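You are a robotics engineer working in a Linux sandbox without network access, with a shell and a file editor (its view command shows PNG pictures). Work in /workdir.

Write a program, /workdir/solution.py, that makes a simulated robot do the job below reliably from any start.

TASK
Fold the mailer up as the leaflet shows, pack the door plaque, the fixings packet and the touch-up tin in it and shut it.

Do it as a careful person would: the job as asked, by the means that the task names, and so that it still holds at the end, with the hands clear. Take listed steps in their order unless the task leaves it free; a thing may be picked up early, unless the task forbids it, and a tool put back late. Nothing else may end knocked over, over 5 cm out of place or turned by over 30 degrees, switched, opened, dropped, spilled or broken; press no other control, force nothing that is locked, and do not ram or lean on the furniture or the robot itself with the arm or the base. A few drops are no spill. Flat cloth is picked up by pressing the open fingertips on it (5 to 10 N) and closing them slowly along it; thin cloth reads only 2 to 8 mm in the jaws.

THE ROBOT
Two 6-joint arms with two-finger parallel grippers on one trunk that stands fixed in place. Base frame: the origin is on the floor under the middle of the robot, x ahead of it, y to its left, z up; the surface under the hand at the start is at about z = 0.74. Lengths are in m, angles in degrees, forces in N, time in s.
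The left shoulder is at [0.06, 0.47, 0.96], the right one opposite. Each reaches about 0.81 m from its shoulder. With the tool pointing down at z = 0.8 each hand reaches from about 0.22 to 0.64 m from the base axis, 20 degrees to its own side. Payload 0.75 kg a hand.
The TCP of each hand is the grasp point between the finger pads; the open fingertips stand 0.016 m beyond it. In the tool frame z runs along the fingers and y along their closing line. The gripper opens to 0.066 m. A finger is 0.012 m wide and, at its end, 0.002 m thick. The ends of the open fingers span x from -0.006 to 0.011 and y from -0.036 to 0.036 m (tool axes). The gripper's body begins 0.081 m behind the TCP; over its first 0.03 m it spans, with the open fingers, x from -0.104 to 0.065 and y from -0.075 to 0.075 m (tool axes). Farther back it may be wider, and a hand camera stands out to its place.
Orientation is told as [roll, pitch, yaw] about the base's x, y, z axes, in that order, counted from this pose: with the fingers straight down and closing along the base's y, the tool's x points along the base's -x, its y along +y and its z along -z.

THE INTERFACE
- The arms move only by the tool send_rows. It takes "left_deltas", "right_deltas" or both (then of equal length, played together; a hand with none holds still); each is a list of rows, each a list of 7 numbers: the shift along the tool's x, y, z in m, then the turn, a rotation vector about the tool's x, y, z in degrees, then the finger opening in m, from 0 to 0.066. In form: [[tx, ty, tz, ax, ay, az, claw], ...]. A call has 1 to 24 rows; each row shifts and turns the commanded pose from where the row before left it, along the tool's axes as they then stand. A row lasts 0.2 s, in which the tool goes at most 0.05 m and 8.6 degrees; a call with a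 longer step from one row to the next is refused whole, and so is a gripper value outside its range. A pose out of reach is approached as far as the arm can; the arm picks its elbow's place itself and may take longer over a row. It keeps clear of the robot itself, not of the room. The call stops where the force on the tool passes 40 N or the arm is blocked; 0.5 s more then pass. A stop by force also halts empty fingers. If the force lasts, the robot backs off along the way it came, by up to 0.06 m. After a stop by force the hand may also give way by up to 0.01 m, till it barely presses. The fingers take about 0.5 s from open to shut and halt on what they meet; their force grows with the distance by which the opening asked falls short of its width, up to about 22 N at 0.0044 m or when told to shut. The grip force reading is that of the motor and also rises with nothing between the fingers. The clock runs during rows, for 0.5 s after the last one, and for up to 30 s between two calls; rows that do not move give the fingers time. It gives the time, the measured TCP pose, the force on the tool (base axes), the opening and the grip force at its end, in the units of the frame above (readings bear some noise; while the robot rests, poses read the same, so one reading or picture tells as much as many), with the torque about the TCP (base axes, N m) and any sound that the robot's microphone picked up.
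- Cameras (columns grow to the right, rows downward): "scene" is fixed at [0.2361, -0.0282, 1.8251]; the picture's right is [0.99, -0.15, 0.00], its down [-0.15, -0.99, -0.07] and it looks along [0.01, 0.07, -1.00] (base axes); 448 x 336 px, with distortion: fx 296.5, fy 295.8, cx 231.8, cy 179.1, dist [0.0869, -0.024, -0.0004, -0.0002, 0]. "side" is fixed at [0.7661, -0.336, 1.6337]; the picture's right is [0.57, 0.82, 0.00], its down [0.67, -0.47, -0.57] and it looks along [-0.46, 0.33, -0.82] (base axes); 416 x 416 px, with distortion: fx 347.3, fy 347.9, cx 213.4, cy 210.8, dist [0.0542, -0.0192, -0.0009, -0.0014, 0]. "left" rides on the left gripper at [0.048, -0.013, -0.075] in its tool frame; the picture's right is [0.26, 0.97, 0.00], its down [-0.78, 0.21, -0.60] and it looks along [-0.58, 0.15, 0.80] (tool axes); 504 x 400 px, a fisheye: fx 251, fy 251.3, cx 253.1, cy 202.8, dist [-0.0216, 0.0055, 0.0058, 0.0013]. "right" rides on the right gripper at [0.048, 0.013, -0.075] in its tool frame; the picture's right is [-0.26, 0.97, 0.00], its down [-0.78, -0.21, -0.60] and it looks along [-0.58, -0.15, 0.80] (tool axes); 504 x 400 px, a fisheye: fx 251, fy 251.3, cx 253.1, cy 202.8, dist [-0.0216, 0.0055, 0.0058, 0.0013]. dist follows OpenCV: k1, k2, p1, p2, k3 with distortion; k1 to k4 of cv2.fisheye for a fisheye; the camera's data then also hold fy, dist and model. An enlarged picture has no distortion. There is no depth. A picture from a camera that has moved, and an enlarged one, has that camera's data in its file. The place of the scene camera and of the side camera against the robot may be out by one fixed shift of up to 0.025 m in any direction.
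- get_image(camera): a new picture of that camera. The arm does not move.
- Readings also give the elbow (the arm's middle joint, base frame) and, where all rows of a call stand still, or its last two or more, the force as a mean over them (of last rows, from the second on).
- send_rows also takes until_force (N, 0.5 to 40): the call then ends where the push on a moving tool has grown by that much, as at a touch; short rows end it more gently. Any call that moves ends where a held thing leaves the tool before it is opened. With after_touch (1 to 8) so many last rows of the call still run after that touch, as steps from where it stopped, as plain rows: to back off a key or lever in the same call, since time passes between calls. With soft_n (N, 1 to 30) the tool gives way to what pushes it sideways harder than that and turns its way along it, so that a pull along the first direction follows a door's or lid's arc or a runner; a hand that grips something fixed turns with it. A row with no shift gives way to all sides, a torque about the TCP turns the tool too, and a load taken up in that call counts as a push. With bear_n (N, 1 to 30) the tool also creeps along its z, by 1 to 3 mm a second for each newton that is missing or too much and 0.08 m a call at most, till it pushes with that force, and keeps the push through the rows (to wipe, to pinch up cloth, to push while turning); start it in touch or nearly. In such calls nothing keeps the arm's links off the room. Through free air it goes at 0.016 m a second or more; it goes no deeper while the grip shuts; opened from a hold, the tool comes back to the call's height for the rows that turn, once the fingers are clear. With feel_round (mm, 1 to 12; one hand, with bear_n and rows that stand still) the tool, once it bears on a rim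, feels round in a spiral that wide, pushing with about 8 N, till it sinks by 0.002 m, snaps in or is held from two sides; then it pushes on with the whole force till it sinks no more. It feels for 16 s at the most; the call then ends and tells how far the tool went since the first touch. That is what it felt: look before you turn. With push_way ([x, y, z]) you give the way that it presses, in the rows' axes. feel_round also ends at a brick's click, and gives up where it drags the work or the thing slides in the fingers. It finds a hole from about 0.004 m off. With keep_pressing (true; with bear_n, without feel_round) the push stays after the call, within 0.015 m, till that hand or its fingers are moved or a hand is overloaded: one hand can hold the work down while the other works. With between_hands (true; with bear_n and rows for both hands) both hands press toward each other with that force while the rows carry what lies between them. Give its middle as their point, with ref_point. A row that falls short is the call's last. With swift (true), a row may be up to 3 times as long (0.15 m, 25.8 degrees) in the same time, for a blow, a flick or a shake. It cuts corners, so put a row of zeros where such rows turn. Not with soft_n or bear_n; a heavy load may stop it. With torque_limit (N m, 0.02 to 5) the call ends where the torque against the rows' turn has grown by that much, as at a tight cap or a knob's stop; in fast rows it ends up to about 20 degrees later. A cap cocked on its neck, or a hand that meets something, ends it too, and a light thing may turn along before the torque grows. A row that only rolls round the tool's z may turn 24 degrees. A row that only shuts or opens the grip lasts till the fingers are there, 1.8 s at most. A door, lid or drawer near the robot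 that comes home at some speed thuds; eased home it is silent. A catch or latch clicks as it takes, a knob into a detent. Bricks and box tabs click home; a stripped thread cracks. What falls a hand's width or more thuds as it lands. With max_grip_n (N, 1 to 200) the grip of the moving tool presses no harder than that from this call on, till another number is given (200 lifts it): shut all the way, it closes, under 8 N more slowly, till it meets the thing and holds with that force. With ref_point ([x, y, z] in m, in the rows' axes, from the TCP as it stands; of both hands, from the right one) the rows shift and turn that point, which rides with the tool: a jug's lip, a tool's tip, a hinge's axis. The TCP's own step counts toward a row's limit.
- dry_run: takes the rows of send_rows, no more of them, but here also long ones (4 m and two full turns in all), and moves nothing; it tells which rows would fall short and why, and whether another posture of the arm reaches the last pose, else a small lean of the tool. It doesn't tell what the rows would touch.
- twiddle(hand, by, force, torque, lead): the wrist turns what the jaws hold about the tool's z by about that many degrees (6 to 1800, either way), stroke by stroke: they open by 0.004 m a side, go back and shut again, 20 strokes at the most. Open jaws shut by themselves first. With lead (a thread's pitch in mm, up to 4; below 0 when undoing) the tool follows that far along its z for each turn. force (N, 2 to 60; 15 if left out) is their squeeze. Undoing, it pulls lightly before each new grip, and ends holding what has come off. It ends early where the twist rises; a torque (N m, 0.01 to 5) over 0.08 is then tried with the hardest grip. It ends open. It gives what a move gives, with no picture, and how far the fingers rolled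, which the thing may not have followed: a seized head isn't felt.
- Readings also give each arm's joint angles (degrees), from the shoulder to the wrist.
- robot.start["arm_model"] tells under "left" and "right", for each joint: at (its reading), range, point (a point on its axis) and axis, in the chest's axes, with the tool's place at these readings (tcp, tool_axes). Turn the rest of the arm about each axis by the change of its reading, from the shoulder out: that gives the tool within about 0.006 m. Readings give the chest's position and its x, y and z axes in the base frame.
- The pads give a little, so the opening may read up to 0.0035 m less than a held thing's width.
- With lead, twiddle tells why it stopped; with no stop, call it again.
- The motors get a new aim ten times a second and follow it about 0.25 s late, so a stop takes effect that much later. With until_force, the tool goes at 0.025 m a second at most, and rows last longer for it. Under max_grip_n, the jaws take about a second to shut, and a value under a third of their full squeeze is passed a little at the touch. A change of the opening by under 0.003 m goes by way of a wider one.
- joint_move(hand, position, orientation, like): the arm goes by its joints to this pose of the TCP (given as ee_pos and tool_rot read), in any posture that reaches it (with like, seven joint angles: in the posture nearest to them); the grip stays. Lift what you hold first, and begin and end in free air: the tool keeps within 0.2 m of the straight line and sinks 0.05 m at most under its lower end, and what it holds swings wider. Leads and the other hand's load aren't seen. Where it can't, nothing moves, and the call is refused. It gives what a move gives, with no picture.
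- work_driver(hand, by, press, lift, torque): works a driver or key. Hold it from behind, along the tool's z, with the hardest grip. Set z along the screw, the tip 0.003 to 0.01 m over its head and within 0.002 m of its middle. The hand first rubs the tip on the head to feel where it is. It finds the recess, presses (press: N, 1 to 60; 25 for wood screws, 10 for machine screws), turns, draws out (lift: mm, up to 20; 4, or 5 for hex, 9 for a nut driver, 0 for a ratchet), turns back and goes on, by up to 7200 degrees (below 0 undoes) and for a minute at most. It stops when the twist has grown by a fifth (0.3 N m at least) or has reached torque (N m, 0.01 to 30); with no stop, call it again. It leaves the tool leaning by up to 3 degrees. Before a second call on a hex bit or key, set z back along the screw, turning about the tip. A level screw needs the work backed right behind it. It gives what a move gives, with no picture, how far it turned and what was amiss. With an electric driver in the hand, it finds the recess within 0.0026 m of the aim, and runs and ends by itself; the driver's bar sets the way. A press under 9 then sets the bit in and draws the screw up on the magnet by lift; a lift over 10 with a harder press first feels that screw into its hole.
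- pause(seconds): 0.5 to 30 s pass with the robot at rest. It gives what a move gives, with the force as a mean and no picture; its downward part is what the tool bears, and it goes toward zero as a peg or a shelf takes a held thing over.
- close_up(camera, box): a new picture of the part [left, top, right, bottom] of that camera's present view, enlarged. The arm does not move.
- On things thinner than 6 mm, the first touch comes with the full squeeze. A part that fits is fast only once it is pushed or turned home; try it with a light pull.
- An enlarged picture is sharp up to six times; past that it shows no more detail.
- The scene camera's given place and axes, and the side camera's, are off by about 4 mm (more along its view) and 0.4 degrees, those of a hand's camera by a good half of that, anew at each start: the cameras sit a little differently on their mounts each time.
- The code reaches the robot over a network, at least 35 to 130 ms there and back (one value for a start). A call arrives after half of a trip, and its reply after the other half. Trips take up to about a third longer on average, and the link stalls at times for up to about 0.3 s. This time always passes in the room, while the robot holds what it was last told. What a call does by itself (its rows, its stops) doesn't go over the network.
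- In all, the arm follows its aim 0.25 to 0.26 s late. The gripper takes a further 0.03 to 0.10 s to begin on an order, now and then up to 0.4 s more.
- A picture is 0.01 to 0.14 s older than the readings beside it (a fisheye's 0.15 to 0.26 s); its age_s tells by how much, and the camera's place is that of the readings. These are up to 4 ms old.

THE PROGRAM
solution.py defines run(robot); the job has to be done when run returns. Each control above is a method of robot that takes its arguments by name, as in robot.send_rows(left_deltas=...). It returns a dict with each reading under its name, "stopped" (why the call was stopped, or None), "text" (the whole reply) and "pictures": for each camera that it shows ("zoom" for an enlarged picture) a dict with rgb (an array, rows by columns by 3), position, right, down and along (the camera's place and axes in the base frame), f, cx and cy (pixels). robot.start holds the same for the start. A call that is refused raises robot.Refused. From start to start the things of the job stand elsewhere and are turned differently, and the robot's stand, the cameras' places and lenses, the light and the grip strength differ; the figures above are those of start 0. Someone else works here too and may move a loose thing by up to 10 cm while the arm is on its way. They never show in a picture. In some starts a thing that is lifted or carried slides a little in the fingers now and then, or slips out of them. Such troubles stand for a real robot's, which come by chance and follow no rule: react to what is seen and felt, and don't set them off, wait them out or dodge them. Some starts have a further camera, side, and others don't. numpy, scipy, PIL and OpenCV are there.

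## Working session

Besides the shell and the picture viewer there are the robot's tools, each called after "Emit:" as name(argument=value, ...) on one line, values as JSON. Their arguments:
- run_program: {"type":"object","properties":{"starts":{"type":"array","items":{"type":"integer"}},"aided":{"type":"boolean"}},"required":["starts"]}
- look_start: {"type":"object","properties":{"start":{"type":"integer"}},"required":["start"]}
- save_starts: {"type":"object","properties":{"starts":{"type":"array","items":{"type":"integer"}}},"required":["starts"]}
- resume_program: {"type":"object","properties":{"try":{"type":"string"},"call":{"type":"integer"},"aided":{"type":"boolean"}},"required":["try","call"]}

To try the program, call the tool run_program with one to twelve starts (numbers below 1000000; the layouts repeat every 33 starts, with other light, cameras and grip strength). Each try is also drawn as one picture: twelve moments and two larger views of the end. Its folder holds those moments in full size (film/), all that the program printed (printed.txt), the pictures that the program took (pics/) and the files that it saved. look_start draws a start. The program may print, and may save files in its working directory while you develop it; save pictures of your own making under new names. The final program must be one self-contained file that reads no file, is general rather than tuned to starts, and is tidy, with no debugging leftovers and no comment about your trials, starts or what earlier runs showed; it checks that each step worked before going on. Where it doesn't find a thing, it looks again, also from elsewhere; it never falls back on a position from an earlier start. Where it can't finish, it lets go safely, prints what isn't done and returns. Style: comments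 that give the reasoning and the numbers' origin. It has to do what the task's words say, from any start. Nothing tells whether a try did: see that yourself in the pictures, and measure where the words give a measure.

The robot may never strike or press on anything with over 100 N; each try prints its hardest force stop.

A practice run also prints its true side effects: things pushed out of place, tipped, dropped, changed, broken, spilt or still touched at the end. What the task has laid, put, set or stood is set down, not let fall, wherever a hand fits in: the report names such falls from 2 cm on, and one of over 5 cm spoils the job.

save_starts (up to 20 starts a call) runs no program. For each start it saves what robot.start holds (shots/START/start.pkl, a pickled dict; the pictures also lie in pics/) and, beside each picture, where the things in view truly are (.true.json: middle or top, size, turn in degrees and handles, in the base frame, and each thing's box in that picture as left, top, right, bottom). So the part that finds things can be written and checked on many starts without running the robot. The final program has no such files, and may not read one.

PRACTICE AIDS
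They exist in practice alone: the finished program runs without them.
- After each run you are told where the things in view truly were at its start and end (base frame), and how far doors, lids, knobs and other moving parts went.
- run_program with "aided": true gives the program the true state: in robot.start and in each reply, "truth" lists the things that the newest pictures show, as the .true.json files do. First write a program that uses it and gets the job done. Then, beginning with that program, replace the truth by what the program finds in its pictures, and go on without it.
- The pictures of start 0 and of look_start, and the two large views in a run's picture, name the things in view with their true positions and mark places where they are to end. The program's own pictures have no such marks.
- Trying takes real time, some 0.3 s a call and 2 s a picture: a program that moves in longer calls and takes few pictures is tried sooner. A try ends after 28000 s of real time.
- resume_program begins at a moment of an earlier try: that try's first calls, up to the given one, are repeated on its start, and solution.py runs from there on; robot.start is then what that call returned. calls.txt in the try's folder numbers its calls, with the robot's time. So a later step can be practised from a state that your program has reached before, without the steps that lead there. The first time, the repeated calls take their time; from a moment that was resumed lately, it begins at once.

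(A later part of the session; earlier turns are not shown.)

```bash
cd /workdir; sed -n 1,260p stages.py
```

```text
from har import *
u=unit([.348,.937,0]); E=np.array([112,205.9,0])
def place(s): goto(s,Box(.30,-.025,np.radians(-110)))
def P(s,th,d,l=15,N=0,up=0,z=None,t=-1):
    Q=RX(th); p=Q@(E+u*d-[0,54,-t])+[0,54,1.5]
    if z is not None: p[2]=z
    return s.box.pose(p,tilt(l,69.6),-u,.04,-1,-N*Q@u+up*Q[:,2])
def H1(s,h,F=0): return s.box.pose((54,38,h),tilt(30,215),[-.6,.8,0],F=(0,0,-F))
def hold1(s):
    B=s.B
    B.move(left=[H1(s,60),H1(s,30)],right=[P(s,0,8,5,z=60),P(s,0,8,5,z=30)],free=True); see(s)
    B.move(left=[H1(s,12)],right=[P(s,0,8,5,z=12)],free=True); B.settle('left','right'); B.move(left=[H1(s,6),H1(s,6,14),None],step=.003); st(s,'held',force=True); s.h=H1(s,6,14); fix(s)
K=('back','lid','wingR','earBR','front')
def back1(s):
    B=s.B; p=lambda tag:st(s,tag,K,f=(None,-1)); N,l=12,5
    B.move(right=[P(s,0,5,l,z=4),P(s,0,4,l,z=0),P(s,0,4,l,z=0,up=-3),None,P(s,0,-1,l,z=0,N=N,up=-2),None,P(s,0,-1,l,z=0,N=N,up=-6),None],step=.004); p('dig')
    B.move(right=[P(s,t,-1,l+t/2,N=N,up=1+t/20) for t in(0,3,6,9,12,15,18,21,24,27)]+[None]*5); p('up')
    B.move(right=[P(s,t,-1,l+t/2,N=N*t/27) for t in(22,17,12,8)]+[P(s,7,8,10)]); p('let go')
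def back2(s):
    B=s.B; p=lambda tag:st(s,tag,K,f=(None,-1))
    B.move(right=[P(s,0,10,35,z=8),P(s,0,6,35,z=1),P(s,0,6,35,z=1,up=-3),None,P(s,0,-7,35,z=1,up=-2,N=2),None],step=.006); p('under')
    A=lambda t,most=0:P(s,t,-7,38,t=-3,up=torque(t,most,.4)/.145)
    B.move(right=[A(t) for t in range(4,31,4)]); p(30)
    B.move(right=[A(t) for t in range(34,71,4)]+[None]*10); p(70)
    B.move(right=[A(t,70) for t in range(66,33,-4)]+[P(s,33,25,38,t=-8)]); p('rest')
    B.move(right=[P(s,36,50,34)]); see(s); fix(s)
def out(s): goto(s,Box(.43,-.03,np.radians(-118)))
def FK(s,th,X=76,r=58,t=-1.5,load=0,m=45,g=None,off=None,k=.48,alpha=None):
    al,o,G=[np.interp(th,[15,28,40,50,65,85,100,120,140],v) for v in([26,28,30,31,31,30,29,28,26],[25,20,10,3,-5,-14,-20,-26,-33],[.036]*5+[.042,.046,.044,.033])]
    return notch(s.box,th,X,r,alpha or al,o if off is None else off,G if g is None else g,t,m,.3*(th>60),k,load=load)
def H3(s,h,F=0): return s.box.pose((-25,-91,h),*ori(33,285,90),F=(0,0,-F))
def grip0(s):
    B=s.B; h,X='left',-50; mv=lambda W,**k:B.move(**{h:W},**k); A=lambda *a,**k:G(s,*a,X=X,h=h,**k); th=angs(s)['front']; p=lambda tag:st(s,tag,KF,f=(0,0),force=True); ex(s)
    def O(th,r,g,t=1.5,back=0):
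        q=FR(s,th,r,34,GMU,g=.003,X=X,t=t-3); return (q[0]+q[1]@[0,SG[h]*(g-.003)/2,-back],q[1],g)
    mv([O(th,36,.03,5,.06),O(th,36,.03,5,.04)],free=True); ex(s,'front'); p('before')
    mv([O(th,36,.03,4),None],step=.012); p('round')
    mv([O(th,36,.018),O(th+6,35,.012),O(50,34,.008),O(55,33,.004),A(56,0,lead=0,mu=GMU),None,None]); p('pinched'); print(B.arm[h].opening)
    mv([A(t,d,mu=m) for t,d,m in((63,4,0),(70,6,5),(78,8,12),(86,12,20),(86,16,25))]+[None]); ex(s,'front',front=86); see(s); p('upright'); s.hold=(h,X); fix(s)
def carry(s,to):
    h,X=s.hold; b=s.box; W=[G(s,84,3,X=X,h=h)]; n=int(max(np.linalg.norm(to.o-b.o)/.01,abs(to.yaw-b.yaw)/.05))+1
    for t in np.arange(1,n+1)/n: s.box=Box(*(b.o+(to.o-b.o)*t)[:2],b.yaw+(to.yaw-b.yaw)*t); W.append(G(s,84,2,X=X,h=h))
    s.B.move(**{h:W+[G(s,86,16,X=X,h=h),None]}); see(s); st(s,'carried'); fix(s)
def turn1(s): carry(s,Box(.42,-.03,np.radians(-94)))
GMU=-5
def FR(s,th,r,l,mu=15,g=.066,N=0,up=0,z=None,t=-1.5,X=-25,h='left'):
    Q=rot([np.radians(l),0,0])@rot([0,SG[h]*np.radians(mu),0]); p=arc((X,-54),(0,-1),th,r,t)
    if z is not None: p[2]=z
    a=np.radians(th); return s.box.pose(p,Q@[0,0,-1],Q@[0,-SG[h],0],g,SG[h],np.array([0,N*np.cos(a)+up*np.sin(a),up*np.cos(a)-N*np.sin(a)]))
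KF=('front','back','lid','earFL','earFR','outerL')
def G(s,th,down=8,X=-25,h='left',lead=4,g=None,r=33,mu=None,lift=0):
    mu=25 if mu is None else mu
    p=FR(s,th,r,90-th-lead,mu,g=g or .003,X=X,h=h,t=-(g or .003)*500); d=s.box.R@[0,108-np.sqrt(108**2-lift**2),lift]/1000
    return (p[0]+d,p[1],g or 0,np.array([0,0,-down]))
def EAR(s,h,sy,th,e1,r,e3,g,F=(0,0)):
    """inner finger's tip in the wall's frame (e1 from the ear's hinge)"""
    sx=SG[h]; a=np.radians(th); E1=np.array([sx,0,0.]); E2=np.array([0,sy*np.cos(a),np.sin(a)]); E3=np.array([0,-sy*np.sin(a),np.cos(a)])
    al,o=np.radians([29,-5] if sy>0 else [40,-9]); ax=(E1*np.cos(al)+E2*np.sin(al))*np.cos(o)-E3*np.sin(o); f=sx*sy
    return s.box.pose(np.array([sx*89.9,sy*54,1.5])+e1*E1+r*E2+e3*E3,-ax,f*E3,g,f,F[0]*E1+F[1]*E3)
def ear(s,h,sy,th,end=156):
    B=s.B; n='ear'+'FB'[sy>0]+h[0].upper(); w=('front','back')[sy>0]; fs=[None,None]; fs[h=='right']=SG[h]*sy
    p=lambda tag:st(s,tag,(n,w,'lid','wing'+n[-1]),f=(0,fs[1]) if h=='right' else (fs[0],0)); rho,r=39,30; mv=lambda W,**k:B.move(**{h:W},**k)
    def C(ph,load=1,g=None):
        a=np.radians(ph); f=load*torque(ph,0,.16)/.039*np.interp(ph,[100,130],[1,0]); rho=np.interp(ph,[100,140],[39,28]); e1=rho*np.cos(a)+1.5*np.sin(a); e3=rho*np.sin(a)-1.5*np.cos(a)
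        return EAR(s,h,sy,th,e1,r,e3,g or np.interp(ph,[100,135],[.056,(e3+2)/1000]),F=(-f*np.sin(a),f*np.cos(a)))
    a0=min(angs(s).get(n,0),0); e=rho*np.sin(np.radians(a0))-16; ex(s); mv([EAR(s,h,sy,th,95,70,-10,.04),EAR(s,h,sy,th,70,45,e-2,.04)],free=True); mv([EAR(s,h,sy,th,rho+3,r,e,.04)],free=True); p('behind'); ex(s,n)
    mv([C(a) for a in np.linspace(a0+10,120,13)]); p(120)
    mv([C(a) for a in(130,140,150,end)]+[None]*2); p('shut'); print(B.arm[h].opening)
    B.take(B.robot.pause(seconds=2)); p('held')
    mv([C(a,0) for a in(150,135,120,105,90)]+[EAR(s,h,sy,th,35,r+15,rho,.05),EAR(s,h,sy,th,80,75,20,.05)]); ex(s,**{n:90}); see(s); p('rest')
def earFR(s): fix(s); s.B.travel(right=[s.box.pose((200,0,150),*ori(30,10,90),.04),PARK(s,'right')]); ear(s,'right',-1,85)
def earBR(s): fix(s); ear(s,'right',1,87)
def earFL(s): fix(s); ear(s,'left',-1,85)
def earBL(s): fix(s); ear(s,'left',1,77)
def PARK(s,h): return s.box.pose((SG[h]*175,-40,110),*ori(40,90-SG[h]*95,0),.04)
def chain(o,t,i,c):
    """point on the outside of the inner wall, c from its hinge; direction along it; force that holds the chain so"""
    a=np.radians(np.cumsum([o,t,i])); D=np.stack([np.cos(a),np.sin(a)],1); H=np.array([93.3,1.5]); I=H+65*D[0]+6.9*D[1]; p=I+c*D[2]+1.5*np.array([D[2,1],-D[2,0]])
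    arm=lambda v:[-v[1]/1000,v[0]/1000]
    F=np.linalg.lstsq([arm(p-H),arm(p-I)],[torque(o,0,.29),torque(i,0,.27)],rcond=.15)[0]
    return p,D[2],F
def SW(s,h,tip,lean,g,F=(0,0),Y=-28,fwd=0):
    """leading (inner) finger"""
    sx=SG[h]; Q=rot([0,sx*np.radians(lean),0])@rot([np.radians(fwd),0,0])
    return s.box.pose((sx*tip[0],Y,tip[1]),Q@[0,0,-1],Q@[-1,0,0],g,sx,(sx*F[0],0,F[1]))
HVO=[42,269,89]
def HV(s,h,F=0,Y=-29): return s.box.pose((38,Y,h),*ori(*HVO),F=(0,0,-F))
def lift1(s):
    B=s.B; p=lambda tag:st(s,tag,K,f=(0,1)); r0=angs(s)['back']; A=lambda *a,**k:FK(s,*a,**k); ex(s); top=85
    B.move(left=[H3(s,60),H3(s,30)],right=[A(r0,150,85,40),A(r0,125,80,-6)],free=True); see(s)
    B.move(left=[H3(s,14)],right=[A(r0,112,76,-9)],free=True); B.settle('left','right'); B.move(left=[H3(s,7),H3(s,7,14),None],step=.003); fix(s); p('held')
    B.move(right=[A(r0,76,57,-9),None],step=.008); p('in'); ex(s,'back','earBR','wingR')
    def L(ph,th=None,g=.036,shut=False,**k):
        q=A(ph+28+ph/10 if th is None else th,g=g,**k); a=np.radians(ph); return (q[0]+s.box.R@[0,.108*(np.cos(a)-1),.108*np.sin(a)],q[1],0 if shut else g)
    B.move(right=[L(0,t=-4)]+[L(a) for a in range(5,41,5)]); p(40); ex(s,*s.skip,nose=top,front=top,back=36)
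    B.move(right=[L(a) for a in range(45,top+1,5)]+[None]*8); p(top); ex(s,*s.skip,nose=50,front=50,back=30)
    B.move(right=[L(a) for a in range(top-5,49,-5)]); p(50)
    B.move(right=[L(50,g=g,off=o,X=x) for g,o,x in((.028,-8,74),(.02,-4,72),(.012,-2,72),(.004,-2,72))]+[L(50,g=.003,off=-2,X=72,shut=True),None,None]); p('pinched'); print(B.arm['right'].opening); ex(s,*s.skip,'front','floor')
    B.move(left=[H3(s,7),H3(s,30),s.box.pose((-25,-140,90),*ori(33,285,90))],step=.015); p('off'); ex(s,*s.skip[:3],nose=0,front=44,back=60)
    B.move(right=[L(a,64+a*.37,g=.003,off=-2,X=72,alpha=35,shut=True) for a in range(45,-1,-5)]+[None]); see(s); p('down'); fix(s); ex(s,*s.skip,front=38)
    B.move(left=[HV(s,110),HV(s,60),HV(s,30)],free=True); B.move(left=[HV(s,14)],free=True); B.move(left=[HV(s,7),HV(s,7,16),None],step=.003); see(s); p('held'); fix(s)
def back5(s):
    B=s.B; p=lambda tag:st(s,tag,K,f=(0,1)); A=lambda *a,**k:FK(s,*a,**k); ex(s,'back','earBR','wingR',back=70,lid=0,front=38)
    B.move(right=[A(64,g=.02,off=-2,load=1),A(66,load=1),A(70,load=1)]); p(70); ex(s,*s.skip,back=122,lid=-10)
    B.move(right=[A(t,load=1) for t in np.linspace(75,122,9)]); p(122); ex(s,*s.skip,back=140,lid=-30)
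    B.move(right=[A(t,load=1.15) for t in(127,132,137,141,144,146)]+[None]*2); p(146)
    B.take(B.robot.pause(seconds=20)); see(s); p('held'); ex(s,*s.skip,back=76,lid=0)
    B.move(right=[A(t,m=140,load=1) for t in np.linspace(135,86,9)]+[A(84,t=-16,g=.04)])
    B.move(left=[HV(s,7),HV(s,60),s.box.pose((-30,-130,100),*ori(36,275,90))]); see(s); p('rest'); fix(s)
def unfork(s): s.B.move(right=[FK(s,84,160,105,t=-16,g=.04)]); see(s); st(s,'unforked'); fix(s)



def skeys(h): n=h[0].upper(); return ('outer'+n,'top'+n,'inner'+n,'earF'+n,'earB'+n,'back','front')
def sp(s,h): return lambda tag:st(s,tag,skeys(h),f=(-1,None) if h=='left' else (None,1),force=True)
def SC(s,h,o_,ti,lean,g=0,load=1,c=33,**k):
    Phi=o_+ti; e,d,F=chain(o_,ti/2,ti/2,65); fl=np.radians(90-(lean-26))
    if Phi<np.degrees(fl): tip=e-(65-c)*np.array([np.cos(fl),np.sin(fl)])-[1,0]
    else: tip,d,F=chain(o_,ti/2,ti/2,c)
    return SW(s,h,tip,lean,g,load*F,**k)
def SE(s,h,ti,c,lean,Y=-20,fwd=12):
    tip,d,F=chain(90,ti/2,ti/2,c); return SW(s,h,tip,lean,(95.3-tip[0])/np.cos(np.radians(lean))/1000,(0,min(F[1],0)),Y=Y,fwd=fwd)
def SP(s,h,g,down=0,z=26,Y=0,fwd=20,lean=0):
    q=SW(s,h,(90.6-max(g,.009)*500,z),lean,max(g,.009),(0,-down),Y=Y,fwd=fwd); return (q[0],q[1],g,q[3])
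def rolled(s,h,q,deg):
    """pose q turned with the box about the bottom edge on side h"""
    o=s.box.p(SG[h]*95,0,0); Q=rot(s.box.R[:,1]*np.radians(SG[h]*deg)); return (o+Q@(q[0]-o),Q@q[1],*q[2:])
def hook(s,h,up,down):
    fix(s); B=s.B; n=h[0].upper(); o=HANDS[h=='left']; p=sp(s,h); ex(s,'front','outer'+n,'top'+n,'inner'+n)
    B.move(**{o:up,h:[SW(s,h,(230,110),40,0),SW(s,h,(245,50),44,0),SW(s,h,(243,8),46,0),None]},free=True); see(s); p('lifted'); shot(s,(SG[h]*120,0,30),80)
    B.move(**{h:[SW(s,h,(220,5),46,0),None]},step=.008); p('under')
    B.move(**{o:down,h:[SW(s,h,(218,7),46,0),SC(s,h,14,8,46),None,None]}); see(s); p('lowered'); fix(s)
def hookR(s):
    fix(s); A=lambda *a,**k:G(s,*a,X=-50,**k)
    hook(s,'right',[A(84,3),A(64,0,lift=12),A(54,0,lift=44),None],[A(64,0,lift=14),A(80,3),A(86,16),None])
def hookL(s):
    fix(s); A=lambda deg,d:rolled(s,'right',SP(s,'right',0,d),deg)
    hook(s,'left',[A(0,4),A(8,2),A(14,2),None],[A(7,2),A(0,4),A(0,14),None])
def roll(s,h):
    B=s.B; p=sp(s,h); C=lambda *a,**k:SC(s,h,*a,**k); E=lambda *a,**k:SE(s,h,*a,**k); P=lambda *a,**k:SP(s,h,*a,**k); n=h[0].upper()
    mv=lambda W,**k:B.move(**{h:W},**k)
    mv([C(22,10,46),C(30,14,46),C(38,18,46),C(46,24,46),C(54,30,46,.01),C(62,38,46,.025),C(69,46,45,.04,Y=-26),C(75,55,42,.05,fwd=4,Y=-24)]); p('130')
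    mv([C(81,65,38,.052,fwd=8,Y=-22),C(86,76,32,.052,fwd=10,Y=-20),C(90,90,28,.05,fwd=12,Y=-20),E(105,35,22),E(120,37,16),E(135,39,10),None]); p('225')
    mv([E(147,39,6),E(158,38,3),E(168,36,0),P(.014,z=34,Y=-15,fwd=14),None]); see(s); p('258'); fix(s); ex(s,'outer'+n,'top'+n,'inner'+n,'earF'+n,'earB'+n,**{'outer'+n:90,'top'+n:70,'inner'+n:110})
def palm(s,h):
    B=s.B; p=sp(s,h); P=lambda *a,**k:SP(s,h,*a,**k); mv=lambda W,**k:B.move(**{h:W},**k); f=43
    mv([P(.014,z=40,Y=36,fwd=28),P(.014,z=40,Y=38,fwd=f),P(.011,z=26,Y=38,fwd=f),None]); p('ready')
    for z,d in((16,6),(16,14),(16,18),(16,22),(16,25),(16,28)):
        ok=mv([P(.0105,d,z=z,Y=39,fwd=f),None,None]); p((z,d))
        if not ok or 'click' in B.reply['text']: break
def rollR(s): roll(s,'right')
def rollL(s): roll(s,'left')
def palmR(s): palm(s,'right')
def palmL(s): palm(s,'left')
def holdR(s):
    B=s.B; P=lambda *a,**k:SP(s,'right',*a,**k); A=lambda *a,**k:G(s,*a,X=-50,**k); see(s); fix(s)
    B.move(right=[P(.02,z=30,Y=36,fwd=43),P(.02,z=30,Y=20,fwd=30),P(.02),None,P(0),None,None,P(0,14)]); ex(s,*s.skip,'front',front=88,back=83)
    B.move(left=[A(88,4),A(88,0,lead=0,g=.03),None,A(88,0,lead=0,g=.03,r=85),PARK(s,'left')]); see(s); st(s,'let go'); fix(s)
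def earFL(s): fix(s); ear(s,'left',-1,85)
def earBL(s): fix(s); ear(s,'left',1,85)

# ---- new plan
OUT=[.37,-.01,-100]
def out(s): goto(s,Box(OUT[0],OUT[1],np.radians(OUT[2])))
H3O=[29,186,35]; WORK=[.395,.01,-97]; FPX=[25]
def H3(s,h,F=0): return s.box.pose((-25,-91,h),*ori(*H3O),F=(0,0,-F))
def BH(s,th,down=0,ph=0,g=0,t=None,up=0):
    q=notch(s.box,th,75,56,35,-2,max(g,.003),-1.5 if t is None else t); a=np.radians(ph)
    return (q[0]+s.box.R@[0,.108*(np.cos(a)-1),.108*np.sin(a)+up/1000],q[1],g,np.array([0,0,-down]))
def fork(s):
    B=s.B; p=lambda tag:st(s,tag,K,f=(0,1),force=True); r0=angs(s)['back']; A=lambda *a,**k:FK(s,*a,**k); ex(s,back=r0,lid=9)
    B.travel(right=[s.box.pose((190,140,130),tilt(20,30),[-1,0,0],.036),A(r0,165,95,30)]); B.move(right=[A(r0,125,80,-6),A(r0,112,76,-9)],free=True); B.settle('right')
    B.move(right=[A(r0,76,57,-9),None],step=.008); p('in'); ex(s,'back','earBR','wingR','lid',back=62)
    B.move(right=[A(t,76-u,57-u,t=-1.5,load=1,alpha=27+8*u,off=np.interp(t,[21,28,40,50,62],[23,20,10,3,-2])) for u in np.linspace(.1,1,10) for t in [r0+(62-r0)*u]]); p('raised')
    f=BH(s,62)[1][:,1]*-torque(62,0,.48)/.056
    B.move(right=[(*BH(s,62,g=g)[:3],f) for g in(.03,.024,.018,.012,.006,0)]+[None,None,BH(s,58)]); see(s); p('pinched'); print(B.arm['right'].opening); fix(s)
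def shift(s,to,th=58):
    b=s.box; W=[]; n=int(max(np.linalg.norm(to.o-b.o)/.012,abs(to.yaw-b.yaw)/.05))+1
    for t in np.arange(n+1)/n: s.box=Box(*(b.o+(to.o-b.o)*t)[:2],b.yaw+(to.yaw-b.yaw)*t); W.append(BH(s,th,up=3))
    return W+[BH(s,th+3,3)]
def carry2(s):
    B=s.B; p=lambda tag:st(s,tag,K,f=(0,1),force=True); ex(s,*s.skip,back=55)
    B.move(left=[H1(s,6),H1(s,50),s.box.pose((-30,0,90),*ori(*H3O))]); p('off')
    B.move(right=shift(s,Box(WORK[0],WORK[1],np.radians(WORK[2])))+[None]); see(s); p('carried'); fix(s)
def lift2(s):
    B=s.B; p=lambda tag:st(s,tag,K,f=(0,1),force=True); top=60
    B.move(left=[H3(s,60),H3(s,30),H3(s,14)],free=True); B.move(left=[H3(s,7),H3(s,7,14),None],step=.003); p('held'); ex(s,*s.skip,nose=top,front=top,back=36)
    def L(ph):
        q=BH(s,np.interp(ph,[0,25,top],[61,66,top+36]),ph=ph); a=np.radians(ph); return (*q[:3],s.box.R@[0,-np.sin(a),np.cos(a)]*torque(ph,0,.48)/.13)
    B.move(right=[L(a) for a in range(4,top+1,4)]+[None]*8); see(s); p(top); ex(s,*s.skip,'front','floor')
    B.move(left=[H3(s,7),H3(s,30),s.box.pose((-70,-100,100),*ori(*H3O))],right=[BH(s,top+30,ph=top-6)],step=.015); p('off'); ex(s,*s.skip[:4],nose=0,front=30,back=62)
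    B.move(right=[BH(s,np.interp(a,[0,25,top],[62,66,top+36]),ph=a) for a in range(top-10,-1,-5)]+[BH(s,62,4),BH(s,62,8),None]); see(s); p('down'); fix(s); ex(s,*s.skip,front=32,back=65)
FPO=[-1,8,5,24,22]
def mix(a,b,t):
    A,B_=frame(*ori(*a)),frame(*ori(*b)); R=A@rot(rotvec(A.T@B_)*np.clip(t,0,1)); return R[:,2],R[:,1]
FPO=[-1,8,5,24,22]
def FP(s,th,most=0,load=1,gap=0):
    """the front finger's inner face behind the front wall"""
    t=np.interp(max(th,most-25),[40,110,155],[0,.35,1]); l,mu=np.array(FPO[1:3])*(1-t)+np.array(FPO[3:])*t; face=np.radians(l+6); H=(FPX[0],-54); rr=54
    tip=arc(H,(0,-1),th,65,-1.5)+[0,11*np.sin(face)-gap,-11*np.cos(face)] if th<90-np.degrees(face) else arc(H,(0,-1),th,rr,-2-gap)
    a=np.radians(th); f=load*torque(th,max(most,ang0),.48)/rr*1000; n,r=np.array([0,np.sin(a),np.cos(a)]),np.array([0,-np.cos(a),np.sin(a)]); Q=RX(l)@rot([0,-np.radians(mu),0])
    return s.box.pose(tip,-Q[:,2],-FPO[0]*Q[:,1],np.interp(max(th,most),[45,120],[.066,.03]),FPO[0],f*(n-(not most)*np.interp(th,[40,70,110,130],[0,.4,.4,0])*r))
ang0=60
def front3(s):
    B=s.B; p=lambda tag:st(s,tag,KF,f=(-1,1),force=True); A=lambda *a,**k:FP(s,*a,**k); r0=angs(s)['front']; sh=lambda q,*v:(q[0]+s.box.R@v,*q[1:3]); q=A(r0)
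    B.move(left=[sh(q,0,-.01,.06),sh(q,0,-.01,0)],free=True); p('behind'); ex(s,*s.skip,'front')
    B.move(left=[A(t) for t in np.linspace(r0,90,10)]); p(90)
    B.move(left=[A(t) for t in np.linspace(96,125,6)]); p(125)
    B.move(left=[A(t) for t in np.linspace(131,151,5)]+[None]*2); p(151); B.take(B.robot.pause(seconds=4)); see(s); p('held'); shot(s,(0,0,40),70)
    B.move(left=[A(t,most=153) for t in(146,138,130)]); ex(s,*s.skip,back=92)
    def R(t,d): q=BH(s,t,d); return (*q[:3],q[3]-q[1][:,1]*torque(t,0,.48)/.056*.6)
    B.move(right=[R(t,10) for t in np.linspace(68,92,6)]+[BH(s,92,14)]+[None]*5); p('raised')
    q=A(88,153,load=0,gap=8); B.move(left=[A(t,most=153) for t in np.linspace(122,92,5)]+[q,sh(q,-.02,0,.05)]); see(s); p('rest'); fix(s); ex(s,*s.skip[:-1],front=87)
def earFL(s): fix(s); s.B.travel(left=[s.box.pose((-120,-70,140),*ori(25,190,50),.04),EAR(s,'left',-1,88,95,70,-10,.04)]); ear(s,'left',-1,angs(s)['front'])
def earBL(s): fix(s); ear(s,'left',1,angs(s)['back'])
def hook(s,h,up,down,Y=-28):
    fix(s); B=s.B; n=h[0].upper(); o=HANDS[h=='left']; p=sp(s,h); ex(s,*(('back','lid','earBR','wingR') if h=='left' else ()),'outer'+n,'top'+n,'inner'+n); W=lambda *a:SW(s,h,*a,Y=Y)
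    B.move(**{o:up,h:[W((230,110),40,0),W((245,50),44,0),W((243,8),46,0),None]},free=True); see(s); p('lifted'); shot(s,(SG[h]*120,0,30),80)
    B.move(**{h:[W((220,5),46,0),None]},step=.008); p('under')
    B.move(**{o:down,h:[W((218,7),46,0),SC(s,h,14,8,46,Y=Y),None,None]}); see(s); p('lowered'); fix(s)
def hookL(s): fix(s); hook(s,'left',[BH(s,88,3),BH(s,76,ph=7),BH(s,70,ph=24),None],[BH(s,76,ph=8),BH(s,86,3),BH(s,92,16),None],Y=20)
def hookR(s):
    fix(s); A=lambda deg,d:rolled(s,'left',SP(s,'left',0,d),deg)
    hook(s,'right',[A(0,4),A(8,2),A(14,2),None],[A(7,2),A(0,4),A(0,14),None])
def roll(s,h,Y0=-28):
    B=s.B; p=sp(s,h); C=lambda *a,**k:SC(s,h,*a,**k); E=lambda *a,**k:SE(s,h,*a,fwd=17,Y=-19,**k); P=lambda *a,**k:SP(s,h,*a,**k); n=h[0].upper()
    mv=lambda W,**k:B.move(**{h:W},**k); Y=np.linspace(Y0,-27,8)
    mv([C(*a,Y=y,fwd=f) for a,y,f in zip(((22,10,46),(30,14,46),(38,18,46),(46,24,46),(54,30,46,.01),(62,38,46,.025),(69,46,45,.04),(75,55,42,.05)),Y,(0,0,0,0,0,1,3,6))]); p('130')
    mv([C(81,65,38,.052,fwd=9,Y=-25),C(86,76,32,.052,fwd=13,Y=-24),C(90,90,28,.05,fwd=15,Y=-22),E(105,35,22),E(120,37,16),E(135,39,10),None]); p('225')
    mv([E(147,39,6),E(158,38,3),E(168,36,0),P(.014,z=34,Y=-15,fwd=19),None]); see(s); p('258'); fix(s); ex(s,*s.skip,'earF'+n,'earB'+n,**{'outer'+n:90,'top'+n:70,'inner'+n:110})
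def rollL(s): roll(s,'left',20)
def PW(s,h,g,z,Y,fwd,down=0,X=85,lean=0,out=6): return SW(s,h,(X,z),lean,g,(out,-down),Y=Y,fwd=fwd)
def palm(s,h):
    B=s.B; p=sp(s,h); P=lambda *a,**k:PW(s,h,*a,**k); mv=lambda W,**k:B.move(**{h:W},**k); f=43
    mv([P(g,34,y,w,X=83,lean=l,out=3) for g,y,w,l in zip(np.linspace(.02,.066,8),np.linspace(-10,28,8),np.linspace(22,39,8),np.linspace(0,3,8))]+[P(.066,38,38,f,X=83,lean=3,out=4),P(.066,28,38,f,lean=3),None]); see(s); p('ready')
    for z,d in((16,14),(14,20),(14,25),(14,30),(14,35)):
        ok=mv([P(.066,z,39,f,d,lean=3),None,None]); p((z,d))
        if not ok or 'click' in B.reply['text']: break
    mv([P(.066,30,36,f,X=82,lean=3,out=0)]); see(s); p('after'); fix(s)
HFO=[20,200,20]

def SP(s,h,g,down=0,z=30,Y=-6,fwd=30,lean=0):
    q=SW(s,h,(90.3-max(g,.009)*500,z),lean,max(g,.009),(0,-down),Y=Y,fwd=fwd); return (q[0],q[1],g,q[3])
def holdL(s):
    B=s.B; P=lambda *a,**k:SP(s,'left',*a,**k); W=lambda *a:PW(s,'left',*a,X=80,out=0); p=lambda tag:st(s,tag,f=(0,1),force=True)
    B.move(left=[W(.066,34,10,34),W(.045,32,-3,31),P(.024),P(.016),P(0),None,None,P(0,12)]); p('pinched'); print(B.arm['left'].opening)
    B.move(right=[BH(s,90,2),BH(s,88,g=.016,t=-8),FK(s,86,g=.03,t=-14,alpha=35,off=-2),FK(s,86,160,112,g=.03,t=-14,alpha=35,off=-2)]); ex(s,*s.skip[4:],back=83); see(s); p('let go'); fix(s)
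def earBR(s): fix(s); ear(s,'right',1,angs(s)['back'])
def earFR(s): fix(s); s.B.travel(right=[s.box.pose((200,0,150),*ori(30,10,90),.04),EAR(s,'right',-1,88,95,70,-10,.04)]); ear(s,'right',-1,angs(s)['front'])
def palm(s,h):
    B=s.B; p=sp(s,h); P=lambda *a,**k:PW(s,h,*a,**k); mv=lambda W,**k:B.move(**{h:W},**k); f=41
    mv([P(g,z,y,w,X=x,lean=l,out=o) for g,z,y,w,l,x,o in zip(np.linspace(.02,.066,8),np.linspace(30,22,8),np.linspace(-10,32,8),np.linspace(22,39,8),np.linspace(0,3,8),np.linspace(76,70,8),np.zeros(8))]+[P(.066,24,39,f,X=74,lean=3,out=1),P(.066,24,39,f,lean=3),None]); see(s); p('ready'); fix(s)
    for z,d in((12,12),(10,20),(10,25),(10,30),(10,34)):
        ok=mv([P(.066,z,41,f,d,lean=3),None,None]); p((z,d))
        if not ok or 'click' in B.reply['text']: break
    mv([P(.066,30,36,f,X=82,lean=3,out=0)]); see(s); p('after'); fix(s)
def earBR(s): fix(s); s.B.travel(right=[EAR(s,'right',1,88,110,90,-10,.04)]); ear(s,'right',1,angs(s)['back'])

def click(s,h):
    B=s.B; p=sp(s,h); P=lambda *a,**k:SP(s,h,*a,**k); mv=lambda W,**k:B.move(**{h:W},**k)
```

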